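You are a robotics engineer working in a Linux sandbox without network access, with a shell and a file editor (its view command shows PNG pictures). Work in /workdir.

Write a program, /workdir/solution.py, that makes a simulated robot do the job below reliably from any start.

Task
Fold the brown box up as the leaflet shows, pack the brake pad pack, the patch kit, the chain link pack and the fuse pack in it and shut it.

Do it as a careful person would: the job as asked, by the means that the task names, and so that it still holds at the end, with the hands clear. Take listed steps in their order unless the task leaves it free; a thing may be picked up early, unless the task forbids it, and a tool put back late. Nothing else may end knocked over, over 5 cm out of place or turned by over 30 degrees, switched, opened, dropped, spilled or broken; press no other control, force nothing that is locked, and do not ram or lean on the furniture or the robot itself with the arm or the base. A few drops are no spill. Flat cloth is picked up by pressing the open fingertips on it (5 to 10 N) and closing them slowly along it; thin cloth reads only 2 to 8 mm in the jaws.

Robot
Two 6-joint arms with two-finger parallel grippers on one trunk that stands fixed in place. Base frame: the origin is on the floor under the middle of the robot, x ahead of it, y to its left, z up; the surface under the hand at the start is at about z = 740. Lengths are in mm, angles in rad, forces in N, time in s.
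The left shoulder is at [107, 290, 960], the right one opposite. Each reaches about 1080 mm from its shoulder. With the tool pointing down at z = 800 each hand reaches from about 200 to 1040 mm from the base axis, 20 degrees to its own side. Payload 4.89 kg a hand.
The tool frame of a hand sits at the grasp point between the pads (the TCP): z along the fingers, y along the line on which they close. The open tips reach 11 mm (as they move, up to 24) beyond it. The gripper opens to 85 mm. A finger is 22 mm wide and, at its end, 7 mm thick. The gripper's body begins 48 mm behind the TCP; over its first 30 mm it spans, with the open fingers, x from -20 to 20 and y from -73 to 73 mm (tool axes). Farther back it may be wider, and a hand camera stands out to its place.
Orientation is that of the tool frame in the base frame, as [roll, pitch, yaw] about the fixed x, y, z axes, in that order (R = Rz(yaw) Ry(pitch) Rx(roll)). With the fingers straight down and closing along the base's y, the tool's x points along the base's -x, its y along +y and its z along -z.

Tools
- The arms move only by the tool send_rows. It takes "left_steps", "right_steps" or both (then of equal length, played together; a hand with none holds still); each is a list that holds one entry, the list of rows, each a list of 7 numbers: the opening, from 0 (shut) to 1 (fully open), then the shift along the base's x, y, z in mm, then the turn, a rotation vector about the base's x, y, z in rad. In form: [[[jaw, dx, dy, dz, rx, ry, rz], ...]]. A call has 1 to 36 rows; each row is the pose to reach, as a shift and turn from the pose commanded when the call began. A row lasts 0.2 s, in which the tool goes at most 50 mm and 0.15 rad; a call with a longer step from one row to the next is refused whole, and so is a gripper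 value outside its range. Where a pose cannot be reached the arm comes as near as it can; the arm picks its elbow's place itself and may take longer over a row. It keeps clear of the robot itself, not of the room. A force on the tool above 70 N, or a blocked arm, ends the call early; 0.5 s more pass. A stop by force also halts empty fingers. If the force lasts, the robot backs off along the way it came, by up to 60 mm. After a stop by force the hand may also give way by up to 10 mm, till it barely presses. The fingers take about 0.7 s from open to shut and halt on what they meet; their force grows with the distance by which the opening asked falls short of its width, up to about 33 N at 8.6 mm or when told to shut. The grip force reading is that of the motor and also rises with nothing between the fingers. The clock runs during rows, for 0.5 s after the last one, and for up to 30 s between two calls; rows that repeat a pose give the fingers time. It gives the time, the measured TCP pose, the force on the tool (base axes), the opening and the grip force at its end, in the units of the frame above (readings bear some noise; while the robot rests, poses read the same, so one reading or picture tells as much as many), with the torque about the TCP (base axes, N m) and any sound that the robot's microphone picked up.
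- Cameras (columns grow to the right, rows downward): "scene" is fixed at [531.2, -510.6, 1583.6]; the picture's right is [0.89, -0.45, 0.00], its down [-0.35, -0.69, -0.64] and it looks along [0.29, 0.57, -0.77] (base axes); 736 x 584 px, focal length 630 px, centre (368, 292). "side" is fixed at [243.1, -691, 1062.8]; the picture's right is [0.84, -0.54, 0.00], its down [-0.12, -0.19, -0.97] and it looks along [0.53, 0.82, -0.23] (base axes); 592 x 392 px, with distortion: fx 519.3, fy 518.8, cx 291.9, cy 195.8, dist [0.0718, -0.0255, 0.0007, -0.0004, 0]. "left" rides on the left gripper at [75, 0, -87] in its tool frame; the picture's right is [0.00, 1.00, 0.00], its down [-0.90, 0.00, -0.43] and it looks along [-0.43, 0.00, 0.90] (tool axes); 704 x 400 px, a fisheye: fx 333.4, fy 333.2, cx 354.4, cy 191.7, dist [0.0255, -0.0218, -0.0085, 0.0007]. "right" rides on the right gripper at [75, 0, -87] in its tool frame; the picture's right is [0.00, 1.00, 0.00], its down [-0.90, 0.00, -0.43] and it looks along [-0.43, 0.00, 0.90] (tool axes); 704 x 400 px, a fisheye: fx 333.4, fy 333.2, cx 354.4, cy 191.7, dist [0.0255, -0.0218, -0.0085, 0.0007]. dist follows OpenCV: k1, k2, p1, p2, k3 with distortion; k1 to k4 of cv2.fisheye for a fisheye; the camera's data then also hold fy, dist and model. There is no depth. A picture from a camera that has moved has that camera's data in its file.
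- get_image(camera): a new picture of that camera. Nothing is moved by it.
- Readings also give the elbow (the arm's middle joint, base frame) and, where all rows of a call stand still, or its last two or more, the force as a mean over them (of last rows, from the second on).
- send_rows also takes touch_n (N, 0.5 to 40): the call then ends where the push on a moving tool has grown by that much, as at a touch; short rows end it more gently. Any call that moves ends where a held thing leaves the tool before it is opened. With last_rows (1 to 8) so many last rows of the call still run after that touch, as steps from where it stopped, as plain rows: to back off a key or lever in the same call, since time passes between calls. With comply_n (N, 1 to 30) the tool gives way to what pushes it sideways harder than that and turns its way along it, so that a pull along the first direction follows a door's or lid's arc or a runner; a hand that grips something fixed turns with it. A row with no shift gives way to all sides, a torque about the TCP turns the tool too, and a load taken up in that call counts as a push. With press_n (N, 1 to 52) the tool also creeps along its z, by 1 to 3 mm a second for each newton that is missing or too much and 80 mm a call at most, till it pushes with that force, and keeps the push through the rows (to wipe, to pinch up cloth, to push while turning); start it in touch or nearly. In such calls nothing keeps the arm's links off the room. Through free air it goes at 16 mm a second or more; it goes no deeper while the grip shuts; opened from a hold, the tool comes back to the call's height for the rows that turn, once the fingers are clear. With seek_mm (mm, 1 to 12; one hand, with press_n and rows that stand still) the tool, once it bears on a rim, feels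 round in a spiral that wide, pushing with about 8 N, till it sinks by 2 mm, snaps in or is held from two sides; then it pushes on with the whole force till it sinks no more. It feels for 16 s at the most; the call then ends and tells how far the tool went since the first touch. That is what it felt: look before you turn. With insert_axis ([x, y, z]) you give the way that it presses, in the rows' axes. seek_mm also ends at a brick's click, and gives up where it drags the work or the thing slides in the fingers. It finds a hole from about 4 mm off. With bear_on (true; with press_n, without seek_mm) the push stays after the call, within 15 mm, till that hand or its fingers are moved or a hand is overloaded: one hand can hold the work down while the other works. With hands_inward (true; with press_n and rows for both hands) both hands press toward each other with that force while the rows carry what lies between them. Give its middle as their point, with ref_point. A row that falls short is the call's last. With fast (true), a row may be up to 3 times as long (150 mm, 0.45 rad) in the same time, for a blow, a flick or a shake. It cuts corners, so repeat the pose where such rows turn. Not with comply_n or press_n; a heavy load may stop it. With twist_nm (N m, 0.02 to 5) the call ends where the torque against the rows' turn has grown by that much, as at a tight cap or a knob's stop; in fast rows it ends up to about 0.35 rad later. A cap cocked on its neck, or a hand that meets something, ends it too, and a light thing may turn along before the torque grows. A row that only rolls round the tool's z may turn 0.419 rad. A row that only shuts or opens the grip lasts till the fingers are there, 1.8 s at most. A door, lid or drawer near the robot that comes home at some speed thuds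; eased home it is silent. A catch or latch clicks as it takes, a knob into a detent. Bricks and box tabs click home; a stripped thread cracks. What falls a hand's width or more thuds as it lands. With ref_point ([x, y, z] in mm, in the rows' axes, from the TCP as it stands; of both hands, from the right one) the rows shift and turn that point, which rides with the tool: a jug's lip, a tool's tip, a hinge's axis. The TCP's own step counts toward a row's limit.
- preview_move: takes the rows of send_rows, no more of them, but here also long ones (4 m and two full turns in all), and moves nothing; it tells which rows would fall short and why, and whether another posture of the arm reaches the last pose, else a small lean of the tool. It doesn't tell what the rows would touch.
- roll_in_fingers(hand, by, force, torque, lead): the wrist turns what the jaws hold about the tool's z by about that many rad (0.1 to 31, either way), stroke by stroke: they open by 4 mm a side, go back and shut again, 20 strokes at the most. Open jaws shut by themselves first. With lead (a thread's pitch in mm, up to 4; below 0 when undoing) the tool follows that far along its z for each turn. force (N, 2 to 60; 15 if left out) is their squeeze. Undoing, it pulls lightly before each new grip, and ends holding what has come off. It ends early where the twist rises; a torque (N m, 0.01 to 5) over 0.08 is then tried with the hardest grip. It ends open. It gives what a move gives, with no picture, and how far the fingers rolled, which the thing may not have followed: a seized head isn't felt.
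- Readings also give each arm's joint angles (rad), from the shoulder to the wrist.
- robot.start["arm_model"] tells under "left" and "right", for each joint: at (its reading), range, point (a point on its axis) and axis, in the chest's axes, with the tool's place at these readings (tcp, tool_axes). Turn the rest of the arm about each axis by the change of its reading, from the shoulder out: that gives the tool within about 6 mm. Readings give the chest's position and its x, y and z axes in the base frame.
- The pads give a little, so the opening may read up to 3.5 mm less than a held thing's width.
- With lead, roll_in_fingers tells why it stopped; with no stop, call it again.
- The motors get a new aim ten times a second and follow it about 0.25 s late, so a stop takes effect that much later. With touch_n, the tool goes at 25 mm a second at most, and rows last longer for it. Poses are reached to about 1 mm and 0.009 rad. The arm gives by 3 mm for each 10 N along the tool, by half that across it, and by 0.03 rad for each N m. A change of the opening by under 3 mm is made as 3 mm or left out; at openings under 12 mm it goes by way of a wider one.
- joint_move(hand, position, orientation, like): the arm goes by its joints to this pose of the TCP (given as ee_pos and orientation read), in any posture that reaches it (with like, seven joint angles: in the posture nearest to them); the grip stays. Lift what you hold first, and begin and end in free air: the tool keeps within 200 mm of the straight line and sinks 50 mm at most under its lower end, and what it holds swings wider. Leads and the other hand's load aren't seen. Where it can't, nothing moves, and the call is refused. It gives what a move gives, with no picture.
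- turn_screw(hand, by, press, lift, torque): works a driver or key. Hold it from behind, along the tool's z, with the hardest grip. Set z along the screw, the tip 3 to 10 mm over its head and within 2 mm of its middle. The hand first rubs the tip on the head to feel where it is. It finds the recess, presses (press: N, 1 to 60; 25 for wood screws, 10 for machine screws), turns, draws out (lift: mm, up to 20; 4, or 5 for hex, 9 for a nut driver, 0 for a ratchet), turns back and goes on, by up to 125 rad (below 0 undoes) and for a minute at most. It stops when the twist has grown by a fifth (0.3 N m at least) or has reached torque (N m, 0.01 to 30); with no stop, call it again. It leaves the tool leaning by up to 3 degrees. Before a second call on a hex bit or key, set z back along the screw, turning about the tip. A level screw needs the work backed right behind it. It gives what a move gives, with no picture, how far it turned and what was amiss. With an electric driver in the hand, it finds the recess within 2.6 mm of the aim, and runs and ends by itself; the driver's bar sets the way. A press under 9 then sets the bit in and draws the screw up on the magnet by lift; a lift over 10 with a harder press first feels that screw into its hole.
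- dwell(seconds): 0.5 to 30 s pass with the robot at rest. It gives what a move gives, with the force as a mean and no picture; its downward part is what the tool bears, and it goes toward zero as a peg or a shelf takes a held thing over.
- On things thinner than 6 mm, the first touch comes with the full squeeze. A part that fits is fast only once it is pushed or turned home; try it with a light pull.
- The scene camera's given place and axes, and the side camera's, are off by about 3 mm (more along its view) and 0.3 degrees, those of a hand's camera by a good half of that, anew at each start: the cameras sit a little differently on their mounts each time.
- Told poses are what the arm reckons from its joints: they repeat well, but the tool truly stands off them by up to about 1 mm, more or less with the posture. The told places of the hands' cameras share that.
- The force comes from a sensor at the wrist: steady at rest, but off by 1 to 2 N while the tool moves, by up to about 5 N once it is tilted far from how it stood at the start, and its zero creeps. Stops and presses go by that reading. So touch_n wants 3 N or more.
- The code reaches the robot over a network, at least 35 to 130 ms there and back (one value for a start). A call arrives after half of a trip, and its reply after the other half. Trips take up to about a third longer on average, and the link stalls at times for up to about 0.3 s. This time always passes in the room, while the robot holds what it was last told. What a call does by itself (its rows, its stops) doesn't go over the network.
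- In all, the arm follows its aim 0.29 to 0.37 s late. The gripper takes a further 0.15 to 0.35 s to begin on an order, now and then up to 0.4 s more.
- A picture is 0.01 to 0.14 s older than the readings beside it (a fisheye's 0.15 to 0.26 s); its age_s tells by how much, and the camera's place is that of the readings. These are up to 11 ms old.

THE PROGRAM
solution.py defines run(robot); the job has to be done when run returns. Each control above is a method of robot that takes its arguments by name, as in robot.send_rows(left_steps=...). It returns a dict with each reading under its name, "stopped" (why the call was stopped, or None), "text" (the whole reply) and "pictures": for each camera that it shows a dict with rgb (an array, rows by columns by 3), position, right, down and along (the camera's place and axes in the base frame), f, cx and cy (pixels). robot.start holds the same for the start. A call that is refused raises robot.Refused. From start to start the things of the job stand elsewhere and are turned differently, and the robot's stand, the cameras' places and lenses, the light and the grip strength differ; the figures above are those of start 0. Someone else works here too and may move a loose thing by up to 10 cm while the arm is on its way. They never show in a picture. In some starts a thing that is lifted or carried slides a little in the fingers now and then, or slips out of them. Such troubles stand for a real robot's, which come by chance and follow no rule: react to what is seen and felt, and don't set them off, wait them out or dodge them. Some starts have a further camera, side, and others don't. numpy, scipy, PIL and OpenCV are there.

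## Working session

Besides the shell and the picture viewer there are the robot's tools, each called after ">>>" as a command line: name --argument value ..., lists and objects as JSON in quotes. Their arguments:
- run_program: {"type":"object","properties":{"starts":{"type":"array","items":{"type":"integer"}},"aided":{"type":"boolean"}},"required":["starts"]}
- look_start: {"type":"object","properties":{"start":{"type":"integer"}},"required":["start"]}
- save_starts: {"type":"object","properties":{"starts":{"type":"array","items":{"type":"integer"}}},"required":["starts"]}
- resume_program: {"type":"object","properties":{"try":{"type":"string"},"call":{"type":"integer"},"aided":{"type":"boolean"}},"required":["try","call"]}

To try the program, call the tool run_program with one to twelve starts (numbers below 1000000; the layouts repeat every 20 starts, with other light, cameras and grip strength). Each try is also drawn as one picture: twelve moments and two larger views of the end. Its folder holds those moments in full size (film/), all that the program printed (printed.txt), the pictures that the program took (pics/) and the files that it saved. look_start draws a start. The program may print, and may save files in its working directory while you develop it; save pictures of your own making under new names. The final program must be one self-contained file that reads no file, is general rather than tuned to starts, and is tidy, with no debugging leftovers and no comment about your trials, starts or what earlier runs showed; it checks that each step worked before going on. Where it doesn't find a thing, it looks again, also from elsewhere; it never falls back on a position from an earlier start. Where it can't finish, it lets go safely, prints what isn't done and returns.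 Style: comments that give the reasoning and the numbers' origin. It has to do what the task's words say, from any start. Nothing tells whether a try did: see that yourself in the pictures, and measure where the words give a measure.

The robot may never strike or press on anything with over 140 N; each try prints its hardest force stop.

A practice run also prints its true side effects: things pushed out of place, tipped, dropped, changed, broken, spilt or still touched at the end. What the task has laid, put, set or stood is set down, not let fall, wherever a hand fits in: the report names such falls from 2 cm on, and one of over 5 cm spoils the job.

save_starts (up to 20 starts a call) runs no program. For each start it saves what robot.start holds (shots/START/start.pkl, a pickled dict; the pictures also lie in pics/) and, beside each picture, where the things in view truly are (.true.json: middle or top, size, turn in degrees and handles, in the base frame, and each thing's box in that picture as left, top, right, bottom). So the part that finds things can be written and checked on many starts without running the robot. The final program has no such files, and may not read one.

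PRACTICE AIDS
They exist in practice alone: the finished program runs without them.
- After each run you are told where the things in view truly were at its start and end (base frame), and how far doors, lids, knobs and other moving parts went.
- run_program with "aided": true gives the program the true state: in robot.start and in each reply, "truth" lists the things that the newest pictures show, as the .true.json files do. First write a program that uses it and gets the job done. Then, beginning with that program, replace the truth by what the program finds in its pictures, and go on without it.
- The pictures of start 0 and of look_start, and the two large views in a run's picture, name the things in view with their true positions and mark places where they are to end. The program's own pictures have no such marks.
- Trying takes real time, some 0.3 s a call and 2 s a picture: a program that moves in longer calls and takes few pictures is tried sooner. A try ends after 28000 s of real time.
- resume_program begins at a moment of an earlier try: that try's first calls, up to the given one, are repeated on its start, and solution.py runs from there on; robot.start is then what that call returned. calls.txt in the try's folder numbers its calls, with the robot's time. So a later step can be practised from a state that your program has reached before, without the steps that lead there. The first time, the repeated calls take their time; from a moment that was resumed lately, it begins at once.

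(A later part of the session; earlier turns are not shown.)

View /workdir/runs/049_start5020/film.png

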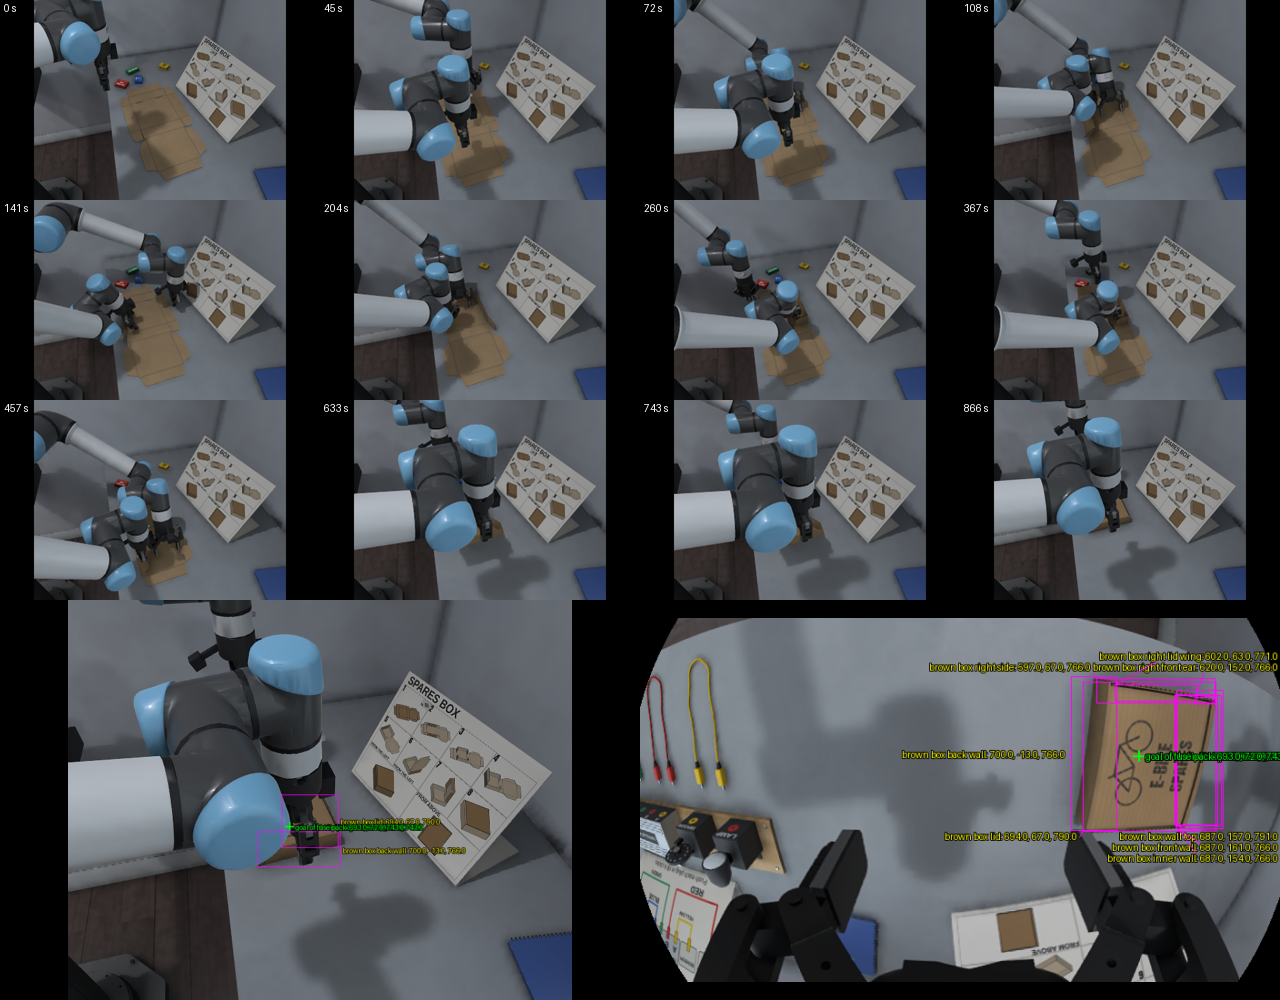

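>>> run_program --starts '[6039,6020,6025,6027,6038,6021,6022,6024,6026,6030,6035,6036]'

```text
start 6039: the program ran to its end; ended at 867 s after 341 calls; force stops 1, the hardest at 70 N; side effects: none; picture: runs/050_start6039/film.png
truly, at the start (base frame, mm): brown box middle [484.0, 29.0, 741.0], turned -144.0 degrees; brake pad pack middle [406.0, 308.0, 750.0], turned -26.0 degrees; brown box inside top [485.0, 27.0, 743.0], turned -144.0 degrees; patch kit middle [569.0, 318.0, 750.0], turned 33.0 degrees; chain link pack middle [576.0, 397.0, 749.0], turned -172.0 degrees; fuse pack middle [716.0, 310.0, 749.0], turned -85.0 degrees; brown box left front ear middle [516.0, 191.0, 741.0], turned to -0.0 degrees (shut 90.0, open 0.0); brown box back wall middle [549.0, -61.0, 741.0], turned to -0.0 degrees (shut 90.0, open 0.0); brown box lid middle [612.0, -147.0, 741.0], turned to 0.0 degrees (shut 90.0, open 0.0); brown box left back ear middle [647.0, 10.0, 741.0], turned to 0.0 degrees (shut 90.0, open 0.0); brown box right back ear middle [451.0, -132.0, 741.0], turned to 0.0 degrees (shut 90.0, open 0.0); brown box inner wall middle [386.0, 164.0, 741.0], turned to -0.0 degrees (shut 90.0, open 0.0); brown box left lid wing middle [703.0, -85.0, 741.0], turned to 0.0 degrees (shut 90.0, open 0.0); brown box left side middle [582.0, 100.0, 741.0], turned to 0.0 degrees (shut 90.0, open 0.0); brown box right lid wing middle [524.0, -215.0, 741.0], turned to 0.0 degrees (shut 90.0, open 0.0); brown box wall top middle [402.0, 141.0, 741.0], turned to -0.0 degrees (shut 90.0, open 0.0)
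truly, at the end (base frame, mm): brown box middle [484.0, -40.0, 741.0], turned -168.0 degrees; brake pad pack middle [452.0, -77.0, 753.0], turned 12.0 degrees; brown box inside top [484.0, -42.0, 743.0], turned -168.0 degrees; patch kit middle [513.0, 5.0, 753.0], turned 12.0 degrees; chain link pack middle [437.0, -11.0, 752.0], turned -168.0 degrees; fuse pack middle [525.0, -63.0, 752.0], turned 11.0 degrees; brown box wall top middle [467.0, 42.0, 790.0], turned to 92.6 degrees (shut 90.0, open 0.0); brown box right front ear middle [401.0, 28.0, 766.0], turned to 89.6 degrees (shut 90.0, open 0.0); brown box front wall middle [466.0, 45.0, 766.0], turned to 89.4 degrees (shut 90.0, open 0.0); brown box lid flap middle [469.0, 34.0, 769.0], turned to 86.6 degrees (shut 90.0, open 0.0); brown box inner wall middle [468.0, 38.0, 766.0], turned to 86.6 degrees (shut 90.0, open 0.0); brown box lid middle [485.0, -47.0, 790.0], turned to 93.1 degrees (shut 90.0, open 0.0); brown box left front ear middle [533.0, 55.0, 766.0], turned to 89.6 degrees (shut 90.0, open 0.0); brown box right lid wing middle [394.0, -62.0, 771.0], turned to 90.8 degrees (shut 90.0, open 0.0); brown box right side middle [389.0, -59.0, 766.0], turned to 90.3 degrees (shut 90.0, open 0.0); brown box back wall middle [501.0, -126.0, 766.0], turned to 87.4 degrees (shut 90.0, open 0.0)
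truly, parts that move: brown box left front ear turns from 90 (shut) to 0 (open) degrees: -0 at the start, -50.4 to 152.3 on the way, 89.6 at the end; brown box back wall turns from 90 (shut) to 0 (open) degrees: -0 at the start, -0.2 to 90.5 on the way, 87.4 at the end; brown box lid turns from 90 (shut) to 0 (open) degrees: 0 at the start, -0.3 to 93.1 on the way, 93.1 at the end; brown box left back ear turns from 90 (shut) to 0 (open) degrees: 0 at the start, -50.3 to 152.5 on the way, 89.5 at the end; brown box right back ear turns from 90 (shut) to 0 (open) degrees: 0 at the start, -48.1 to 152.8 on the way, 89.4 at the end; brown box inner wall turns from 90 (shut) to 0 (open) degrees: -0 at the start, -0 to 139 on the way, 86.6 at the end; brown box left lid wing turns from 90 (shut) to 0 (open) degrees: 0 at the start, 0 to 156.8 on the way, 91.4 at the end; brown box left side turns from 90 (shut) to 0 (open) degrees: 0 at the start, 0 to 152.4 on the way, 90.4 at the end
fold the near wing: the right hand was stopped: stopped in row 3 (right hand): the force on the tool passed its limit at 70 N (the readings are from after the stop); the commanded pose is now the measured one
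The box is folded, packed and shut.

start 6020: the program ran to its end; ended at 855 s after 334 calls; force stops 0; side effects: none; picture: runs/050_start6020/film.png
truly, at the start (base frame, mm): brown box middle [745.0, 79.0, 741.0], turned -173.0 degrees; brake pad pack middle [613.0, 309.0, 750.0], turned 145.0 degrees; brown box inside top [746.0, 77.0, 743.0], turned -173.0 degrees; patch kit middle [689.0, 413.0, 750.0], turned -157.0 degrees; chain link pack middle [881.0, 408.0, 749.0], turned -44.0 degrees; fuse pack middle [710.0, 325.0, 749.0], turned 78.0 degrees; brown box right front ear middle [612.0, 177.0, 741.0], turned to -0.0 degrees (shut 90.0, open 0.0); brown box right back ear middle [638.0, -45.0, 741.0], turned to 0.0 degrees (shut 90.0, open 0.0); brown box inner wall middle [726.0, 245.0, 741.0], turned to -0.0 degrees (shut 90.0, open 0.0); brown box right lid wing middle [661.0, -153.0, 741.0], turned to 0.0 degrees (shut 90.0, open 0.0); brown box wall top middle [729.0, 217.0, 741.0], turned to -0.0 degrees (shut 90.0, open 0.0); brown box right side middle [625.0, 65.0, 741.0], turned to 0.0 degrees (shut 90.0, open 0.0); brown box front wall middle [732.0, 190.0, 741.0], turned to -0.0 degrees (shut 90.0, open 0.0); brown box back wall middle [758.0, -31.0, 741.0], turned to -0.0 degrees (shut 90.0, open 0.0); brown box lid middle [771.0, -137.0, 741.0], turned to 0.0 degrees (shut 90.0, open 0.0); brown box lid flap middle [783.0, -237.0, 741.0], turned to 0.0 degrees (shut 90.0, open 0.0)
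truly, at the end (base frame, mm): brown box middle [690.0, 74.0, 741.0], turned -176.0 degrees; brake pad pack middle [655.0, 40.0, 753.0], turned -176.0 degrees; brown box inside top [691.0, 72.0, 743.0], turned -176.0 degrees; patch kit middle [726.0, 113.0, 753.0], turned 5.0 degrees; chain link pack middle [650.0, 108.0, 752.0], turned 4.0 degrees; fuse pack middle [730.0, 46.0, 752.0], turned 4.0 degrees; brown box wall top middle [684.0, 157.0, 791.0], turned to 90.0 degrees (shut 90.0, open 0.0); brown box right front ear middle [617.0, 151.0, 766.0], turned to 89.6 degrees (shut 90.0, open 0.0); brown box lid flap middle [685.0, 149.0, 770.0], turned to 87.0 degrees (shut 90.0, open 0.0); brown box front wall middle [684.0, 160.0, 766.0], turned to 89.4 degrees (shut 90.0, open 0.0); brown box inner wall middle [684.0, 153.0, 766.0], turned to 89.2 degrees (shut 90.0, open 0.0); brown box lid middle [691.0, 66.0, 790.0], turned to 92.7 degrees (shut 90.0, open 0.0); brown box left front ear middle [751.0, 162.0, 766.0], turned to 89.6 degrees (shut 90.0, open 0.0); brown box right lid wing middle [599.0, 62.0, 771.0], turned to 90.6 degrees (shut 90.0, open 0.0); brown box right side middle [594.0, 66.0, 766.0], turned to 89.2 degrees (shut 90.0, open 0.0); brown box back wall middle [697.0, -14.0, 766.0], turned to 87.4 degrees (shut 90.0, open 0.0)
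truly, parts that move: brown box right front ear turns from 90 (shut) to 0 (open) degrees: -0 at the start, -40.4 to 154.2 on the way, 89.6 at the end; brown box right back ear turns from 90 (shut) to 0 (open) degrees: 0 at the start, -40.3 to 152.3 on the way, 89.4 at the end; brown box inner wall turns from 90 (shut) to 0 (open) degrees: -0 at the start, -0 to 133.9 on the way, 89.2 at the end; brown box right lid wing turns from 90 (shut) to 0 (open) degrees: 0 at the start, 0 to 155.1 on the way, 90.6 at the end; brown box wall top turns from 90 (shut) to 0 (open) degrees: -0 at the start, -1.4 to 91.9 on the way, 90 at the end; brown box right side turns from 90 (shut) to 0 (open) degrees: 0 at the start, 0 to 149.7 on the way, 89.2 at the end; brown box front wall turns from 90 (shut) to 0 (open) degrees: -0 at the start, -0.1 to 90.6 on the way, 89.4 at the end; brown box back wall turns from 90 (shut) to 0 (open) degrees: -0 at the start, -1.4 to 90.5 on the way, 87.4 at the end
The box is folded, packed and shut.

start 6025: the program ran to its end; ended at 911 s after 354 calls; force stops 0; side effects: none; picture: runs/050_start6025/film.png
truly, at the start (base frame, mm): brown box middle [540.0, 109.0, 741.0], turned 177.0 degrees; brake pad pack middle [394.0, 404.0, 750.0], turned -84.0 degrees; brown box inside top [540.0, 107.0, 743.0], turned 177.0 degrees; patch kit middle [632.0, 394.0, 750.0], turned -139.0 degrees; chain link pack middle [499.0, 366.0, 749.0], turned -22.0 degrees; fuse pack middle [719.0, 363.0, 749.0], turned -169.0 degrees; brown box left back ear middle [655.0, -7.0, 741.0], turned to 0.0 degrees (shut 90.0, open 0.0); brown box back wall middle [535.0, -2.0, 741.0], turned to -0.0 degrees (shut 90.0, open 0.0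); brown box left lid wing middle [640.0, -116.0, 741.0], turned to 0.0 degrees (shut 90.0, open 0.0); brown box left side middle [661.0, 103.0, 741.0], turned to 0.0 degrees (shut 90.0, open 0.0); brown box lid middle [530.0, -108.0, 741.0], turned to 0.0 degrees (shut 90.0, open 0.0); brown box right back ear middle [414.0, 4.0, 741.0], turned to 0.0 degrees (shut 90.0, open 0.0); brown box lid flap middle [525.0, -209.0, 741.0], turned to 0.0 degrees (shut 90.0, open 0.0); brown box right lid wing middle [419.0, -106.0, 741.0], turned to 0.0 degrees (shut 90.0, open 0.0); brown box left front ear middle [666.0, 216.0, 741.0], turned to -0.0 degrees (shut 90.0, open 0.0); brown box right side middle [419.0, 115.0, 741.0], turned to 0.0 degrees (shut 90.0, open 0.0)
truly, at the end (base frame, mm): brown box middle [477.0, 116.0, 741.0], turned -179.0 degrees; brake pad pack middle [441.0, 84.0, 753.0], turned 2.0 degrees; brown box inside top [477.0, 114.0, 743.0], turned -179.0 degrees; patch kit middle [515.0, 154.0, 753.0], turned -179.0 degrees; chain link pack middle [439.0, 152.0, 752.0], turned 1.0 degrees; fuse pack middle [515.0, 86.0, 752.0], turned -178.0 degrees; brown box wall top middle [475.0, 200.0, 790.0], turned to 92.4 degrees (shut 90.0, open 0.0); brown box right front ear middle [408.0, 198.0, 766.0], turned to 89.6 degrees (shut 90.0, open 0.0); brown box front wall middle [475.0, 203.0, 766.0], turned to 89.4 degrees (shut 90.0, open 0.0); brown box lid flap middle [475.0, 191.0, 768.0], turned to 86.2 degrees (shut 90.0, open 0.0); brown box inner wall middle [475.0, 196.0, 766.0], turned to 86.7 degrees (shut 90.0, open 0.0); brown box lid middle [477.0, 109.0, 789.0], turned to 93.4 degrees (shut 90.0, open 0.0); brown box left front ear middle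 [542.0, 201.0, 766.0], turned to 89.6 degrees (shut 90.0, open 0.0); brown box right lid wing middle [386.0, 110.0, 770.0], turned to 91.5 degrees (shut 90.0, open 0.0); brown box right side middle [380.0, 114.0, 766.0], turned to 89.7 degrees (shut 90.0, open 0.0); brown box back wall middle [479.0, 28.0, 766.0], turned to 87.5 degrees (shut 90.0, open 0.0)
truly, parts that move: brown box left back ear turns from 90 (shut) to 0 (open) degrees: 0 at the start, -52 to 152.8 on the way, 89.4 at the end; brown box back wall turns from 90 (shut) to 0 (open) degrees: -0 at the start, -1.8 to 90.5 on the way, 87.5 at the end; brown box left lid wing turns from 90 (shut) to 0 (open) degrees: 0 at the start, 0 to 159.5 on the way, 93.6 at the end; brown box left side turns from 90 (shut) to 0 (open) degrees: 0 at the start, 0 to 152.9 on the way, 89.7 at the end; brown box lid turns from 90 (shut) to 0 (open) degrees: 0 at the start, -0.4 to 93.4 on the way, 93.4 at the end; brown box right back ear turns from 90 (shut) to 0 (open) degrees: 0 at the start, -51.8 to 151.1 on the way, 89.4 at the end; brown box lid flap turns from 90 (shut) to 0 (open) degrees: 0 at the start, 0 to 108.4 on the way, 86.2 at the end; brown box right lid wing turns from 90 (shut) to 0 (open) degrees: 0 at the start, 0 to 156.1 on the way, 91.5 at the end
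latch the inner wall: the tabs did not click home
The box is folded, packed and shut.

start 6027: the program ran to its end; ended at 803 s after 309 calls; force stops 0; side effects: none; picture: runs/050_start6027/film.png
truly, at the start (base frame, mm): brown box middle [446.0, 136.0, 741.0], turned 179.0 degrees; brake pad pack middle [382.0, 441.0, 750.0], turned -111.0 degrees; brown box inside top [446.0, 134.0, 743.0], turned 179.0 degrees; patch kit middle [653.0, 437.0, 750.0], turned 33.0 degrees; chain link pack middle [517.0, 451.0, 749.0], turned 148.0 degrees; fuse pack middle [755.0, 360.0, 749.0], turned 72.0 degrees; brown box left back ear middle [565.0, 23.0, 741.0], turned to 0.0 degrees (shut 90.0, open 0.0); brown box left lid wing middle [552.0, -87.0, 741.0], turned to 0.0 degrees (shut 90.0, open 0.0); box leaflet middle [787.0, -12.0, 873.0], turned -105.0 degrees; brown box back wall middle [444.0, 25.0, 741.0], turned to -0.0 degrees (shut 90.0, open 0.0); brown box left side middle [567.0, 133.0, 741.0], turned to 0.0 degrees (shut 90.0, open 0.0); brown box lid middle [441.0, -81.0, 741.0], turned to 0.0 degrees (shut 90.0, open 0.0); brown box lid flap middle [439.0, -183.0, 741.0], turned to 0.0 degrees (shut 90.0, open 0.0); brown box left front ear middle [569.0, 246.0, 741.0], turned to -0.0 degrees (shut 90.0, open 0.0); brown box right back ear middle [323.0, 28.0, 741.0], turned to 0.0 degrees (shut 90.0, open 0.0); brown box right lid wing middle [330.0, -82.0, 741.0], turned to 0.0 degrees (shut 90.0, open 0.0)
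truly, at the end (base frame, mm): brown box middle [458.0, 139.0, 741.0], turned -180.0 degrees; brake pad pack middle [420.0, 108.0, 753.0], turned -180.0 degrees; brown box inside top [458.0, 137.0, 743.0], turned -180.0 degrees; patch kit middle [496.0, 176.0, 753.0], turned 0.0 degrees; chain link pack middle [419.0, 175.0, 752.0], turned -179.0 degrees; fuse pack middle [497.0, 109.0, 752.0], turned 0.0 degrees; brown box wall top middle [458.0, 222.0, 790.0], turned to 92.5 degrees (shut 90.0, open 0.0); brown box right front ear middle [391.0, 222.0, 766.0], turned to 89.6 degrees (shut 90.0, open 0.0); brown box front wall middle [458.0, 226.0, 766.0], turned to 89.4 degrees (shut 90.0, open 0.0); brown box lid flap middle [458.0, 214.0, 768.0], turned to 86.4 degrees (shut 90.0, open 0.0); brown box inner wall middle [458.0, 219.0, 766.0], turned to 86.7 degrees (shut 90.0, open 0.0); brown box lid middle [458.0, 132.0, 790.0], turned to 93.2 degrees (shut 90.0, open 0.0); brown box left front ear middle [526.0, 222.0, 766.0], turned to 89.6 degrees (shut 90.0, open 0.0); brown box right lid wing middle [367.0, 135.0, 770.0], turned to 91.2 degrees (shut 90.0, open 0.0); brown box right side middle [362.0, 139.0, 766.0], turned to 89.6 degrees (shut 90.0, open 0.0); brown box back wall middle [458.0, 51.0, 766.0], turned to 87.5 degrees (shut 90.0, open 0.0)
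truly, parts that move: brown box left back ear turns from 90 (shut) to 0 (open) degrees: 0 at the start, -48.5 to 152.1 on the way, 89.4 at the end; brown box left lid wing turns from 90 (shut) to 0 (open) degrees: 0 at the start, 0 to 158.5 on the way, 92.4 at the end; brown box back wall turns from 90 (shut) to 0 (open) degrees: -0 at the start, -2 to 90.5 on the way, 87.5 at the end; brown box left side turns from 90 (shut) to 0 (open) degrees: 0 at the start, 0 to 151.9 on the way, 89.6 at the end; brown box lid turns from 90 (shut) to 0 (open) degrees: 0 at the start, -0.4 to 93.2 on the way, 93.2 at the end; brown box lid flap turns from 90 (shut) to 0 (open) degrees: 0 at the start, 0 to 106.4 on the way, 86.4 at the end; brown box left front ear turns from 90 (shut) to 0 (open) degrees: -0 at the start, -48.6 to 154.1 on the way, 89.6 at the end; brown box right back ear turns from 90 (shut) to 0 (open) degrees: 0 at the start, -45 to 152.1 on the way, 89.4 at the end
The box is folded, packed and shut.

start 6038: the program ran to its end; ended at 902 s after 348 calls; force stops 0; side effects: none; picture: runs/050_start6038/film.png
truly, at the start (base frame, mm): brown box middle [593.0, 42.0, 741.0], turned -173.0 degrees; brake pad pack middle [515.0, 318.0, 750.0], turned -161.0 degrees; brown box inside top [593.0, 41.0, 743.0], turned -173.0 degrees; patch kit middle [741.0, 426.0, 750.0], turned 168.0 degrees; chain link pack middle [602.0, 293.0, 749.0], turned 171.0 degrees; fuse pack middle [562.0, 399.0, 749.0], turned -14.0 degrees; brown box back wall middle [607.0, -68.0, 741.0], turned to -0.0 degrees (shut 90.0, open 0.0); brown box right back ear middle [487.0, -83.0, 741.0], turned to 0.0 degrees (shut 90.0, open 0.0); brown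 box right side middle [473.0, 27.0, 741.0], turned to 0.0 degrees (shut 90.0, open 0.0); brown box lid middle [620.0, -173.0, 741.0], turned to 0.0 degrees (shut 90.0, open 0.0); brown box right lid wing middle [511.0, -190.0, 741.0], turned to 0.0 degrees (shut 90.0, open 0.0); brown box left back ear middle [727.0, -52.0, 741.0], turned to 0.0 degrees (shut 90.0, open 0.0); brown box left side middle [713.0, 58.0, 741.0], turned to 0.0 degrees (shut 90.0, open 0.0); brown box front wall middle [579.0, 153.0, 741.0], turned to -0.0 degrees (shut 90.0, open 0.0); brown box left lid wing middle [731.0, -162.0, 741.0], turned to 0.0 degrees (shut 90.0, open 0.0); brown box right front ear middle [459.0, 139.0, 741.0], turned to -0.0 degrees (shut 90.0, open 0.0)
truly, at the end (base frame, mm): brown box middle [581.0, 42.0, 741.0], turned -176.0 degrees; brake pad pack middle [546.0, 9.0, 753.0], turned -175.0 degrees; brown box inside top [582.0, 41.0, 743.0], turned -176.0 degrees; patch kit middle [615.0, 83.0, 753.0], turned 5.0 degrees; chain link pack middle [539.0, 76.0, 752.0], turned -175.0 degrees; fuse pack middle [622.0, 15.0, 752.0], turned 5.0 degrees; brown box wall top middle [575.0, 126.0, 790.0], turned to 91.9 degrees (shut 90.0, open 0.0); brown box right front ear middle [508.0, 120.0, 766.0], turned to 89.6 degrees (shut 90.0, open 0.0); brown box front wall middle [575.0, 129.0, 766.0], turned to 89.4 degrees (shut 90.0, open 0.0); brown box lid flap middle [576.0, 117.0, 769.0], turned to 86.6 degrees (shut 90.0, open 0.0); brown box inner wall middle [575.0, 122.0, 766.0], turned to 87.2 degrees (shut 90.0, open 0.0); brown box lid middle [582.0, 35.0, 790.0], turned to 93.0 degrees (shut 90.0, open 0.0); brown box left front ear middle [642.0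, 131.0, 766.0], turned to 89.6 degrees (shut 90.0, open 0.0); brown box right lid wing middle [491.0, 31.0, 771.0], turned to 91.6 degrees (shut 90.0, open 0.0); brown box right side middle [485.0, 35.0, 766.0], turned to 90.2 degrees (shut 90.0, open 0.0); brown box back wall middle [588.0, -45.0, 766.0], turned to 87.4 degrees (shut 90.0, open 0.0)
truly, parts that move: brown box back wall turns from 90 (shut) to 0 (open) degrees: -0 at the start, -1.4 to 90.5 on the way, 87.4 at the end; brown box right back ear turns from 90 (shut) to 0 (open) degrees: 0 at the start, -50 to 152.9 on the way, 89.4 at the end; brown box right side turns from 90 (shut) to 0 (open) degrees: 0 at the start, 0 to 152.2 on the way, 90.2 at the end; brown box lid turns from 90 (shut) to 0 (open) degrees: 0 at the start, -0.3 to 93 on the way, 93 at the end; brown box right lid wing turns from 90 (shut) to 0 (open) degrees: 0 at the start, 0 to 156.3 on the way, 91.6 at the end; brown box left back ear turns from 90 (shut) to 0 (open) degrees: 0 at the start, -43 to 152 on the way, 89.4 at the end; brown box left side turns from 90 (shut) to 0 (open) degrees: 0 at the start, 0 to 150.4 on the way, 89.9 at the end; brown box front wall turns from 90 (shut) to 0 (open) degrees: -0 at the start, -0.2 to 90.6 on the way, 89.4 at the end
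fold the near wing: the near wing stands at 4 degrees
The box is folded, packed and shut.

start 6021: the program ran to its end; ended at 896 s after 352 calls; force stops 0; side effects: none; picture: runs/050_start6021/film.png
truly, at the start (base frame, mm): brown box middle [581.0, 67.0, 741.0], turned 165.0 degrees; brake pad pack middle [541.0, 448.0, 750.0], turned 165.0 degrees; brown box inside top [581.0, 65.0, 743.0], turned 165.0 degrees; patch kit middle [608.0, 334.0, 750.0], turned -129.0 degrees; chain link pack middle [499.0, 347.0, 749.0], turned 135.0 degrees; fuse pack middle [768.0, 355.0, 749.0], turned -25.0 degrees; brown box back wall middle [552.0, -41.0, 741.0], turned to -0.0 degrees (shut 90.0, open 0.0); brown box right back ear middle [435.0, -9.0, 741.0], turned to 0.0 degrees (shut 90.0, open 0.0); brown box left back ear middle [669.0, -72.0, 741.0], turned to 0.0 degrees (shut 90.0, open 0.0); brown box right side middle [464.0, 98.0, 741.0], turned to 0.0 degrees (shut 90.0, open 0.0); brown box left side middle [698.0, 35.0, 741.0], turned to 0.0 degrees (shut 90.0, open 0.0); brown box lid middle [524.0, -143.0, 741.0], turned to 0.0 degrees (shut 90.0, open 0.0); brown box front wall middle [610.0, 174.0, 741.0], turned to -0.0 degrees (shut 90.0, open 0.0); brown box right lid wing middle [416.0, -117.0, 741.0], turned to 0.0 degrees (shut 90.0, open 0.0); brown box left lid wing middle [630.0, -175.0, 741.0], turned to 0.0 degrees (shut 90.0, open 0.0); brown box wall top middle [618.0, 201.0, 741.0], turned to -0.0 degrees (shut 90.0, open 0.0)
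truly, at the end (base frame, mm): brown box middle [529.0, 96.0, 741.0], turned 179.0 degrees; brake pad pack middle [491.0, 67.0, 753.0], turned -1.0 degrees; brown box inside top [529.0, 94.0, 743.0], turned 179.0 degrees; patch kit middle [567.0, 133.0, 753.0], turned 179.0 degrees; chain link pack middle [492.0, 135.0, 752.0], turned 179.0 degrees; fuse pack middle [567.0, 66.0, 752.0], turned -1.0 degrees; brown box wall top middle [531.0, 179.0, 791.0], turned to 84.5 degrees (shut 90.0, open 0.0); brown box lid flap middle [531.0, 171.0, 771.0], turned to 87.1 degrees (shut 90.0, open 0.0); brown box right front ear middle [464.0, 181.0, 766.0], turned to 89.6 degrees (shut 90.0, open 0.0); brown box front wall middle [531.0, 183.0, 766.0], turned to 89.4 degrees (shut 90.0, open 0.0); brown box inner wall middle [531.0, 176.0, 767.0], turned to 94.7 degrees (shut 90.0, open 0.0); brown box lid middle [529.0, 89.0, 791.0], turned to 92.5 degrees (shut 90.0, open 0.0); brown box left front ear middle [599.0, 178.0, 766.0], turned to 89.6 degrees (shut 90.0, open 0.0); brown box right lid wing middle [437.0, 94.0, 772.0], turned to 90.2 degrees (shut 90.0, open 0.0); brown box right side middle [432.0, 98.0, 766.0], turned to 89.2 degrees (shut 90.0, open 0.0); brown box back wall middle [527.0, 8.0, 766.0], turned to 87.4 degrees (shut 90.0, open 0.0)
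truly, parts that move: brown box back wall turns from 90 (shut) to 0 (open) degrees: -0 at the start, -0.5 to 90.5 on the way, 87.4 at the end; brown box right back ear turns from 90 (shut) to 0 (open) degrees: 0 at the start, -38.7 to 151.5 on the way, 89.4 at the end; brown box left back ear turns from 90 (shut) to 0 (open) degrees: 0 at the start, -42.6 to 151.9 on the way, 89.4 at the end; brown box right side turns from 90 (shut) to 0 (open) degrees: 0 at the start, 0 to 149.3 on the way, 89.2 at the end; brown box left side turns from 90 (shut) to 0 (open) degrees: 0 at the start, 0 to 150.4 on the way, 89.2 at the end; brown box lid turns from 90 (shut) to 0 (open) degrees: 0 at the start, -0.4 to 92.5 on the way, 92.5 at the end; brown box front wall turns from 90 (shut) to 0 (open) degrees: -0 at the start, -0.2 to 90.6 on the way, 89.4 at the end; brown box right lid wing turns from 90 (shut) to 0 (open) degrees: 0 at the start, 0 to 154.6 on the way, 90.2 at the end
The box is folded, packed and shut.

start 6022: the program ran to its end; ended at 900 s after 373 calls; force stops 0; side effects: none; picture: runs/050_start6022/film.png
truly, at the start (base frame, mm): brown box middle [582.0, 84.0, 741.0], turned 168.0 degrees; brake pad pack middle [767.0, 265.0, 750.0], turned 125.0 degrees; brown box inside top [581.0, 82.0, 743.0], turned 168.0 degrees; patch kit middle [575.0, 341.0, 750.0], turned -77.0 degrees; chain link pack middle [735.0, 397.0, 749.0], turned 168.0 degrees; fuse pack middle [831.0, 356.0, 749.0], turned -44.0 degrees; brown box back wall middle [558.0, -25.0, 741.0], turned to -0.0 degrees (shut 90.0, open 0.0); brown box lid middle [536.0, -129.0, 741.0], turned to 0.0 degrees (shut 90.0, open 0.0); brown box left back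 ear middle [677.0, -50.0, 741.0], turned to 0.0 degrees (shut 90.0, open 0.0); brown box right back ear middle [440.0, 1.0, 741.0], turned to 0.0 degrees (shut 90.0, open 0.0); brown box left lid wing middle [644.0, -155.0, 741.0], turned to 0.0 degrees (shut 90.0, open 0.0); brown box right lid wing middle [427.0, -108.0, 741.0], turned to 0.0 degrees (shut 90.0, open 0.0); brown box left side middle [700.0, 58.0, 741.0], turned to 0.0 degrees (shut 90.0, open 0.0); brown box right side middle [463.0, 109.0, 741.0], turned to 0.0 degrees (shut 90.0, open 0.0); brown box right front ear middle [487.0, 219.0, 741.0], turned to -0.0 degrees (shut 90.0, open 0.0); brown box lid flap middle [514.0, -228.0, 741.0], turned to 0.0 degrees (shut 90.0, open 0.0)
truly, at the end (base frame, mm): brown box middle [549.0, 97.0, 741.0], turned 178.0 degrees; brake pad pack middle [775.0, 328.0, 750.0], turned 123.0 degrees; brown box inside top [549.0, 95.0, 743.0], turned 178.0 degrees; patch kit middle [575.0, 341.0, 750.0], turned -77.0 degrees; chain link pack middle [735.0, 397.0, 749.0], turned 168.0 degrees; fuse pack middle [832.0, 356.0, 749.0], turned -44.0 degrees; brown box lid flap middle [540.0, -155.0, 894.0], turned to 51.2 degrees (shut 90.0, open 0.0); brown box right lid wing middle [451.0, -79.0, 840.0], turned to 92.5 degrees (shut 90.0, open 0.0); brown box lid middle [542.0, -91.0, 823.0], turned to -0.3 degrees (shut 90.0, open 0.0); brown box left front ear middle [619.0, 178.0, 766.0], turned to 89.6 degrees (shut 90.0, open 0.0); brown box left lid wing middle [633.0, -85.0, 840.0], turned to 94.1 degrees (shut 90.0, open 0.0); brown box wall top middle [552.0, 180.0, 790.0], turned to 92.6 degrees (shut 90.0, open 0.0); brown box front wall middle [552.0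, 184.0, 766.0], turned to 89.4 degrees (shut 90.0, open 0.0); brown box left side middle [645.0, 94.0, 766.0], turned to 89.9 degrees (shut 90.0, open 0.0); brown box inner wall middle [551.0, 177.0, 766.0], turned to 86.5 degrees (shut 90.0, open 0.0); brown box back wall middle [545.0, -9.0, 757.0], turned to 39.0 degrees (shut 90.0, open 0.0)
truly, parts that move: brown box back wall turns from 90 (shut) to 0 (open) degrees: -0 at the start, -1.8 to 90.4 on the way, 39 at the end; brown box lid turns from 90 (shut) to 0 (open) degrees: 0 at the start, -0.4 to 0.2 on the way, -0.3 at the end; brown box left back ear turns from 90 (shut) to 0 (open) degrees: 0 at the start, -47.3 to 151.9 on the way, 89.6 at the end; brown box right back ear turns from 90 (shut) to 0 (open) degrees: 0 at the start, -46.8 to 152.8 on the way, 89.9 at the end; brown box left lid wing turns from 90 (shut) to 0 (open) degrees: 0 at the start, 0 to 159.8 on the way, 94.1 at the end; brown box right lid wing turns from 90 (shut) to 0 (open) degrees: 0 at the start, 0 to 157.4 on the way, 92.5 at the end; brown box left side turns from 90 (shut) to 0 (open) degrees: 0 at the start, 0 to 151.6 on the way, 89.9 at the end; brown box right side turns from 90 (shut) to 0 (open) degrees: 0 at the start, 0 to 151.3 on the way, 89.9 at the end
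pack the brake pad pack: a finger landed on something at the brake pad pack
pack the brake pad pack: a finger landed on something at the brake pad pack
pack the brake pad pack: a finger landed on something at the brake pad pack
pack the brake pad pack: a finger landed on something at the brake pad pack
pack the brake pad pack: a finger landed on something at the brake pad pack
pack the brake pad pack: a finger landed on something at the brake pad pack
Not done: pack the brake pad pack, pack the patch kit, pack the chain link pack, pack the fuse pack, check the contents, shut the lid

start 6024: the program ran to its end; ended at 808 s after 311 calls; force stops 0; side effects: none; picture: runs/050_start6024/film.png
truly, at the start (base frame, mm): brown box middle [545.0, 73.0, 741.0], turned -171.0 degrees; brake pad pack middle [493.0, 322.0, 750.0], turned 130.0 degrees; brown box inside top [545.0, 71.0, 743.0], turned -171.0 degrees; patch kit middle [657.0, 532.0, 750.0], turned -102.0 degrees; chain link pack middle [714.0, 300.0, 749.0], turned -15.0 degrees; fuse pack middle [586.0, 395.0, 749.0], turned -88.0 degrees; brown box back wall middle [563.0, -37.0, 741.0], turned to -0.0 degrees (shut 90.0, open 0.0); brown box left side middle [664.0, 92.0, 741.0], turned to 0.0 degrees (shut 90.0, open 0.0); brown box left back ear middle [682.0, -17.0, 741.0], turned to 0.0 degrees (shut 90.0, open 0.0); brown box right side middle [425.0, 53.0, 741.0], turned to 0.0 degrees (shut 90.0, open 0.0); brown box right back ear middle [443.0, -56.0, 741.0], turned to 0.0 degrees (shut 90.0, open 0.0); brown box front wall middle [527.0, 182.0, 741.0], turned to -0.0 degrees (shut 90.0, open 0.0); brown box wall top middle [522.0, 210.0, 741.0], turned to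 -0.0 degrees (shut 90.0, open 0.0); brown box lid middle [580.0, -142.0, 741.0], turned to 0.0 degrees (shut 90.0, open 0.0); brown box left front ear middle [646.0, 203.0, 741.0], turned to -0.0 degrees (shut 90.0, open 0.0); brown box right front ear middle [407.0, 164.0, 741.0], turned to -0.0 degrees (shut 90.0, open 0.0)
truly, at the end (base frame, mm): brown box middle [519.0, 60.0, 741.0], turned -175.0 degrees; brake pad pack middle [483.0, 27.0, 753.0], turned -175.0 degrees; brown box inside top [519.0, 59.0, 743.0], turned -175.0 degrees; patch kit middle [554.0, 100.0, 753.0], turned -175.0 degrees; chain link pack middle [478.0, 95.0, 752.0], turned 4.0 degrees; fuse pack middle [561.0, 33.0, 752.0], turned 5.0 degrees; brown box wall top middle [512.0, 144.0, 790.0], turned to 92.0 degrees (shut 90.0, open 0.0); brown box right front ear middle [444.0, 138.0, 766.0], turned to 89.6 degrees (shut 90.0, open 0.0); brown box lid flap middle [512.0, 135.0, 770.0], turned to 86.8 degrees (shut 90.0, open 0.0); brown box front wall middle [511.0, 147.0, 766.0], turned to 89.4 degrees (shut 90.0, open 0.0); brown box inner wall middle [512.0, 140.0, 766.0], turned to 87.2 degrees (shut 90.0, open 0.0); brown box lid middle [519.0, 53.0, 790.0], turned to 92.8 degrees (shut 90.0, open 0.0); brown box left front ear middle [579.0, 149.0, 766.0], turned to 89.6 degrees (shut 90.0, open 0.0); brown box right lid wing middle [428.0, 49.0, 771.0], turned to 91.5 degrees (shut 90.0, open 0.0); brown box right side middle [422.0, 52.0, 766.0], turned to 89.6 degrees (shut 90.0, open 0.0); brown box back wall middle [526.0, -27.0, 766.0], turned to 87.4 degrees (shut 90.0, open 0.0)
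truly, parts that move: brown box back wall turns from 90 (shut) to 0 (open) degrees: -0 at the start, -1.5 to 90.5 on the way, 87.4 at the end; brown box left side turns from 90 (shut) to 0 (open) degrees: 0 at the start, 0 to 150.4 on the way, 89.6 at the end; brown box left back ear turns from 90 (shut) to 0 (open) degrees: 0 at the start, -42.7 to 152.3 on the way, 89.4 at the end; brown box right side turns from 90 (shut) to 0 (open) degrees: 0 at the start, 0 to 151.2 on the way, 89.6 at the end; brown box right back ear turns from 90 (shut) to 0 (open) degrees: 0 at the start, -46.3 to 152.2 on the way, 89.4 at the end; brown box front wall turns from 90 (shut) to 0 (open) degrees: -0 at the start, -0.2 to 90.6 on the way, 89.4 at the end; brown box wall top turns from 90 (shut) to 0 (open) degrees: -0 at the start, -1.6 to 95.1 on the way, 92 at the end; brown box lid turns from 90 (shut) to 0 (open) degrees: 0 at the start, -0.4 to 92.8 on the way, 92.8 at the end
The box is folded, packed and shut.

start 6026: the program ran to its end; ended at 832 s after 323 calls; force stops 0; side effects: none; picture: runs/050_start6026/film.png
truly, at the start (base frame, mm): brown box middle [582.0, 141.0, 741.0], turned 180.0 degrees; brake pad pack middle [694.0, 430.0, 750.0], turned 64.0 degrees; brown box inside top [582.0, 139.0, 743.0], turned 180.0 degrees; patch kit middle [573.0, 593.0, 750.0], turned 42.0 degrees; chain link pack middle [566.0, 372.0, 749.0], turned -77.0 degrees; fuse pack middle [800.0, 381.0, 749.0], turned 117.0 degrees; brown box back wall middle [582.0, 29.0, 741.0], turned to -0.0 degrees (shut 90.0, open 0.0); brown box lid middle [582.0, -77.0, 741.0], turned to 0.0 degrees (shut 90.0, open 0.0); brown box right back ear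 middle [461.0, 30.0, 741.0], turned to 0.0 degrees (shut 90.0, open 0.0); brown box right lid wing middle [471.0, -80.0, 741.0], turned to 0.0 degrees (shut 90.0, open 0.0); brown box left back ear middle [703.0, 29.0, 741.0], turned to 0.0 degrees (shut 90.0, open 0.0); brown box left lid wing middle [693.0, -80.0, 741.0], turned to 0.0 degrees (shut 90.0, open 0.0); brown box right side middle [461.0, 141.0, 741.0], turned to 0.0 degrees (shut 90.0, open 0.0); brown box lid flap middle [581.0, -178.0, 741.0], turned to 0.0 degrees (shut 90.0, open 0.0); brown box left side middle [703.0, 140.0, 741.0], turned to 0.0 degrees (shut 90.0, open 0.0); brown box inner wall middle [583.0, 307.0, 741.0], turned to -0.0 degrees (shut 90.0, open 0.0)
truly, at the end (base frame, mm): brown box middle [568.0, 122.0, 741.0], turned -179.0 degrees; brake pad pack middle [531.0, 91.0, 753.0], turned 1.0 degrees; brown box inside top [568.0, 121.0, 743.0], turned -179.0 degrees; patch kit middle [603.0, 159.0, 753.0], turned -179.0 degrees; chain link pack middle [527.0, 157.0, 752.0], turned 1.0 degrees; fuse pack middle [605.0, 91.0, 752.0], turned -180.0 degrees; brown box wall top middle [567.0, 206.0, 790.0], turned to 92.8 degrees (shut 90.0, open 0.0); brown box right front ear middle [499.0, 205.0, 766.0], turned to 89.6 degrees (shut 90.0, open 0.0); brown box front wall middle [567.0, 209.0, 766.0], turned to 89.4 degrees (shut 90.0, open 0.0); brown box lid flap middle [567.0, 198.0, 768.0], turned to 86.5 degrees (shut 90.0, open 0.0); brown box inner wall middle [567.0, 202.0, 766.0], turned to 86.4 degrees (shut 90.0, open 0.0); brown box lid middle [568.0, 115.0, 790.0], turned to 93.2 degrees (shut 90.0, open 0.0); brown box left front ear middle [634.0, 207.0, 766.0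], turned to 89.6 degrees (shut 90.0, open 0.0); brown box right lid wing middle [477.0, 117.0, 770.0], turned to 91.4 degrees (shut 90.0, open 0.0); brown box right side middle [471.0, 121.0, 766.0], turned to 89.6 degrees (shut 90.0, open 0.0); brown box back wall middle [569.0, 35.0, 766.0], turned to 87.5 degrees (shut 90.0, open 0.0)
truly, parts that move: brown box back wall turns from 90 (shut) to 0 (open) degrees: -0 at the start, -2 to 90.5 on the way, 87.5 at the end; brown box lid turns from 90 (shut) to 0 (open) degrees: 0 at the start, -0.3 to 93.2 on the way, 93.2 at the end; brown box right back ear turns from 90 (shut) to 0 (open) degrees: 0 at the start, -40.9 to 151.5 on the way, 89.4 at the end; brown box right lid wing turns from 90 (shut) to 0 (open) degrees: 0 at the start, 0 to 156.4 on the way, 91.4 at the end; brown box left back ear turns from 90 (shut) to 0 (open) degrees: 0 at the start, -47.3 to 152.3 on the way, 89.4 at the end; brown box left lid wing turns from 90 (shut) to 0 (open) degrees: 0 at the start, 0 to 159.2 on the way, 92.8 at the end; brown box right side turns from 90 (shut) to 0 (open) degrees: 0 at the start, 0 to 149.8 on the way, 89.6 at the end; brown box lid flap turns from 90 (shut) to 0 (open) degrees: 0 at the start, 0 to 107.3 on the way, 86.5 at the end
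The box is folded, packed and shut.

start 6030: the program ran to its end; ended at 919 s after 359 calls; force stops 0; side effects: none; picture: runs/050_start6030/film.png
truly, at the start (base frame, mm): brown box middle [509.0, 112.0, 741.0], turned 173.0 degrees; brake pad pack middle [646.0, 541.0, 750.0], turned 66.0 degrees; brown box inside top [508.0, 110.0, 743.0], turned 173.0 degrees; patch kit middle [546.0, 561.0, 750.0], turned -87.0 degrees; chain link pack middle [536.0, 370.0, 749.0], turned -28.0 degrees; fuse pack middle [710.0, 368.0, 749.0], turned -66.0 degrees; brown box back wall middle [495.0, 1.0, 741.0], turned to -0.0 degrees (shut 90.0, open 0.0); brown box right back ear middle [375.0, 16.0, 741.0], turned to 0.0 degrees (shut 90.0, open 0.0); brown box right side middle [388.0, 126.0, 741.0], turned to 0.0 degrees (shut 90.0, open 0.0); brown box lid middle [483.0, -104.0, 741.0], turned to 0.0 degrees (shut 90.0, open 0.0); brown box left back ear middle [616.0, -13.0, 741.0], turned to 0.0 degrees (shut 90.0, open 0.0); brown box inner wall middle [528.0, 277.0, 741.0], turned to -0.0 degrees (shut 90.0, open 0.0); brown box left side middle [629.0, 97.0, 741.0], turned to 0.0 degrees (shut 90.0, open 0.0); brown box right lid wing middle [372.0, -94.0, 741.0], turned to 0.0 degrees (shut 90.0, open 0.0); brown box front wall middle [522.0, 222.0, 741.0], turned to -0.0 degrees (shut 90.0, open 0.0); brown box right front ear middle [402.0, 237.0, 741.0], turned to -0.0 degrees (shut 90.0, open 0.0)
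truly, at the end (base frame, mm): brown box middle [484.0, 146.0, 741.0], turned 178.0 degrees; brake pad pack middle [447.0, 116.0, 753.0], turned 179.0 degrees; brown box inside top [484.0, 144.0, 743.0], turned 178.0 degrees; patch kit middle [523.0, 182.0, 753.0], turned -1.0 degrees; chain link pack middle [448.0, 185.0, 752.0], turned -2.0 degrees; fuse pack middle [524.0, 114.0, 752.0], turned -1.0 degrees; brown box wall top middle [487.0, 229.0, 790.0], turned to 92.6 degrees (shut 90.0, open 0.0); brown box right front ear middle [419.0, 231.0, 766.0], turned to 89.6 degrees (shut 90.0, open 0.0); brown box lid flap middle [486.0, 221.0, 769.0], turned to 86.7 degrees (shut 90.0, open 0.0); brown box front wall middle [487.0, 232.0, 766.0], turned to 89.4 degrees (shut 90.0, open 0.0); brown box inner wall middle [487.0, 225.0, 766.0], turned to 86.6 degrees (shut 90.0, open 0.0); brown box lid middle [484.0, 138.0, 790.0], turned to 92.9 degrees (shut 90.0, open 0.0); brown box left front ear middle [554.0, 227.0, 766.0], turned to 89.6 degrees (shut 90.0, open 0.0); brown box right lid wing middle [392.0, 145.0, 771.0], turned to 91.2 degrees (shut 90.0, open 0.0); brown box right side middle [387.0, 149.0, 766.0], turned to 89.6 degrees (shut 90.0, open 0.0); brown box back wall middle [481.0, 58.0, 766.0], turned to 87.4 degrees (shut 90.0, open 0.0)
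truly, parts that move: brown box back wall turns from 90 (shut) to 0 (open) degrees: -0 at the start, -2.1 to 90.5 on the way, 87.4 at the end; brown box right back ear turns from 90 (shut) to 0 (open) degrees: 0 at the start, -44.6 to 151.3 on the way, 89.4 at the end; brown box right side turns from 90 (shut) to 0 (open) degrees: 0 at the start, 0 to 150.8 on the way, 89.6 at the end; brown box lid turns from 90 (shut) to 0 (open) degrees: 0 at the start, -0.3 to 92.9 on the way, 92.9 at the end; brown box left back ear turns from 90 (shut) to 0 (open) degrees: 0 at the start, -45.3 to 152 on the way, 89.4 at the end; brown box inner wall turns from 90 (shut) to 0 (open) degrees: -0 at the start, -0 to 135.6 on the way, 86.6 at the end; brown box left side turns from 90 (shut) to 0 (open) degrees: 0 at the start, 0 to 151 on the way, 89.6 at the end; brown box right lid wing turns from 90 (shut) to 0 (open) degrees: 0 at the start, 0 to 156.3 on the way, 91.2 at the end
pack the chain link pack: the chain link pack is not in the fingers
The box is folded, packed and shut.

start 6035: the program ran to its end; ended at 819 s after 322 calls; force stops 0; side effects: none; picture: runs/050_start6035/film.png
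truly, at the start (base frame, mm): brown box middle [672.0, 13.0, 741.0], turned 180.0 degrees; brake pad pack middle [756.0, 452.0, 750.0], turned 90.0 degrees; brown box inside top [672.0, 11.0, 743.0], turned 180.0 degrees; patch kit middle [567.0, 288.0, 750.0], turned 100.0 degrees; chain link pack middle [874.0, 301.0, 749.0], turned 110.0 degrees; fuse pack middle [681.0, 366.0, 749.0], turned -150.0 degrees; brown box right back ear middle [550.0, -97.0, 741.0], turned to 0.0 degrees (shut 90.0, open 0.0); brown box right side middle [550.0, 13.0, 741.0], turned to 0.0 degrees (shut 90.0, open 0.0); brown box back wall middle [671.0, -99.0, 741.0], turned to -0.0 degrees (shut 90.0, open 0.0); brown box right lid wing middle [559.0, -207.0, 741.0], turned to 0.0 degrees (shut 90.0, open 0.0); brown box right front ear middle [551.0, 126.0, 741.0], turned to -0.0 degrees (shut 90.0, open 0.0); brown box lid middle [670.0, -205.0, 741.0], turned to 0.0 degrees (shut 90.0, open 0.0); brown box front wall middle [672.0, 124.0, 741.0], turned to -0.0 degrees (shut 90.0, open 0.0); brown box left back ear middle [792.0, -99.0, 741.0], turned to 0.0 degrees (shut 90.0, open 0.0); brown box wall top middle [673.0, 152.0, 741.0], turned to -0.0 degrees (shut 90.0, open 0.0); brown box left side middle [793.0, 12.0, 741.0], turned to 0.0 degrees (shut 90.0, open 0.0)
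truly, at the end (base frame, mm): brown box middle [633.0, 14.0, 741.0], turned -177.0 degrees; brake pad pack middle [594.0, -19.0, 753.0], turned -177.0 degrees; brown box inside top [633.0, 12.0, 743.0], turned -177.0 degrees; patch kit middle [668.0, 52.0, 753.0], turned -177.0 degrees; chain link pack middle [591.0, 48.0, 752.0], turned -177.0 degrees; fuse pack middle [672.0, -15.0, 752.0], turned -178.0 degrees; brown box wall top middle [629.0, 97.0, 791.0], turned to 90.1 degrees (shut 90.0, open 0.0); brown box lid flap middle [629.0, 89.0, 774.0], turned to 88.0 degrees (shut 90.0, open 0.0); brown box right front ear middle [562.0, 94.0, 766.0], turned to 89.6 degrees (shut 90.0, open 0.0); brown box front wall middle [629.0, 100.0, 766.0], turned to 89.4 degrees (shut 90.0, open 0.0); brown box inner wall middle [629.0, 93.0, 766.0], turned to 89.1 degrees (shut 90.0, open 0.0); brown box lid middle [633.0, 6.0, 792.0], turned to 91.4 degrees (shut 90.0, open 0.0); brown box left front ear middle [697.0, 100.0, 766.0], turned to 89.6 degrees (shut 90.0, open 0.0); brown box right lid wing middle [541.0, 6.0, 773.0], turned to 89.4 degrees (shut 90.0, open 0.0); brown box right side middle [536.0, 9.0, 766.0], turned to 89.2 degrees (shut 90.0, open 0.0); brown box back wall middle [637.0, -74.0, 766.0], turned to 87.3 degrees (shut 90.0, open 0.0)
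truly, parts that move: brown box right back ear turns from 90 (shut) to 0 (open) degrees: 0 at the start, -36.1 to 152.1 on the way, 89.4 at the end; brown box right side turns from 90 (shut) to 0 (open) degrees: 0 at the start, 0 to 148.4 on the way, 89.2 at the end; brown box back wall turns from 90 (shut) to 0 (open) degrees: -0 at the start, -1.5 to 90.5 on the way, 87.3 at the end; brown box right lid wing turns from 90 (shut) to 0 (open) degrees: 0 at the start, 0 to 152.5 on the way, 89.4 at the end; brown box right front ear turns from 90 (shut) to 0 (open) degrees: -0 at the start, -36.2 to 152.7 on the way, 89.6 at the end; brown box lid turns from 90 (shut) to 0 (open) degrees: 0 at the start, -0.4 to 91.4 on the way, 91.4 at the end; brown box front wall turns from 90 (shut) to 0 (open) degrees: -0 at the start, -0.2 to 90.6 on the way, 89.4 at the end; brown box left back ear turns from 90 (shut) to 0 (open) degrees: 0 at the start, -43.2 to 153.8 on the way, 89.4 at the end
The box is folded, packed and shut.

start 6036: the program ran to its end; ended at 832 s after 337 calls; force stops 0; side effects: none; picture: runs/050_start6036/film.png
truly, at the start (base frame, mm): brown box middle [499.0, 146.0, 741.0], turned -177.0 degrees; brake pad pack middle [451.0, 459.0, 750.0], turned 62.0 degrees; brown box inside top [499.0, 144.0, 743.0], turned -177.0 degrees; patch kit middle [699.0, 340.0, 750.0], turned 71.0 degrees; chain link pack middle [758.0, 544.0, 749.0], turned 118.0 degrees; fuse pack middle [552.0, 546.0, 749.0], turned 1.0 degrees; brown box back wall middle [506.0, 35.0, 741.0], turned to -0.0 degrees (shut 90.0, open 0.0); brown box left back ear middle [626.0, 42.0, 741.0], turned to 0.0 degrees (shut 90.0, open 0.0);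 brown box left side middle [620.0, 153.0, 741.0], turned to 0.0 degrees (shut 90.0, open 0.0); brown box lid middle [512.0, -71.0, 741.0], turned to 0.0 degrees (shut 90.0, open 0.0); brown box left lid wing middle [623.0, -68.0, 741.0], turned to 0.0 degrees (shut 90.0, open 0.0); brown box right back ear middle [385.0, 28.0, 741.0], turned to 0.0 degrees (shut 90.0, open 0.0); brown box right side middle [378.0, 139.0, 741.0], turned to 0.0 degrees (shut 90.0, open 0.0); brown box inner wall middle [489.0, 312.0, 741.0], turned to -0.0 degrees (shut 90.0, open 0.0); brown box front wall middle [493.0, 257.0, 741.0], turned to -0.0 degrees (shut 90.0, open 0.0); brown box left front ear middle [613.0, 265.0, 741.0], turned to -0.0 degrees (shut 90.0, open 0.0)
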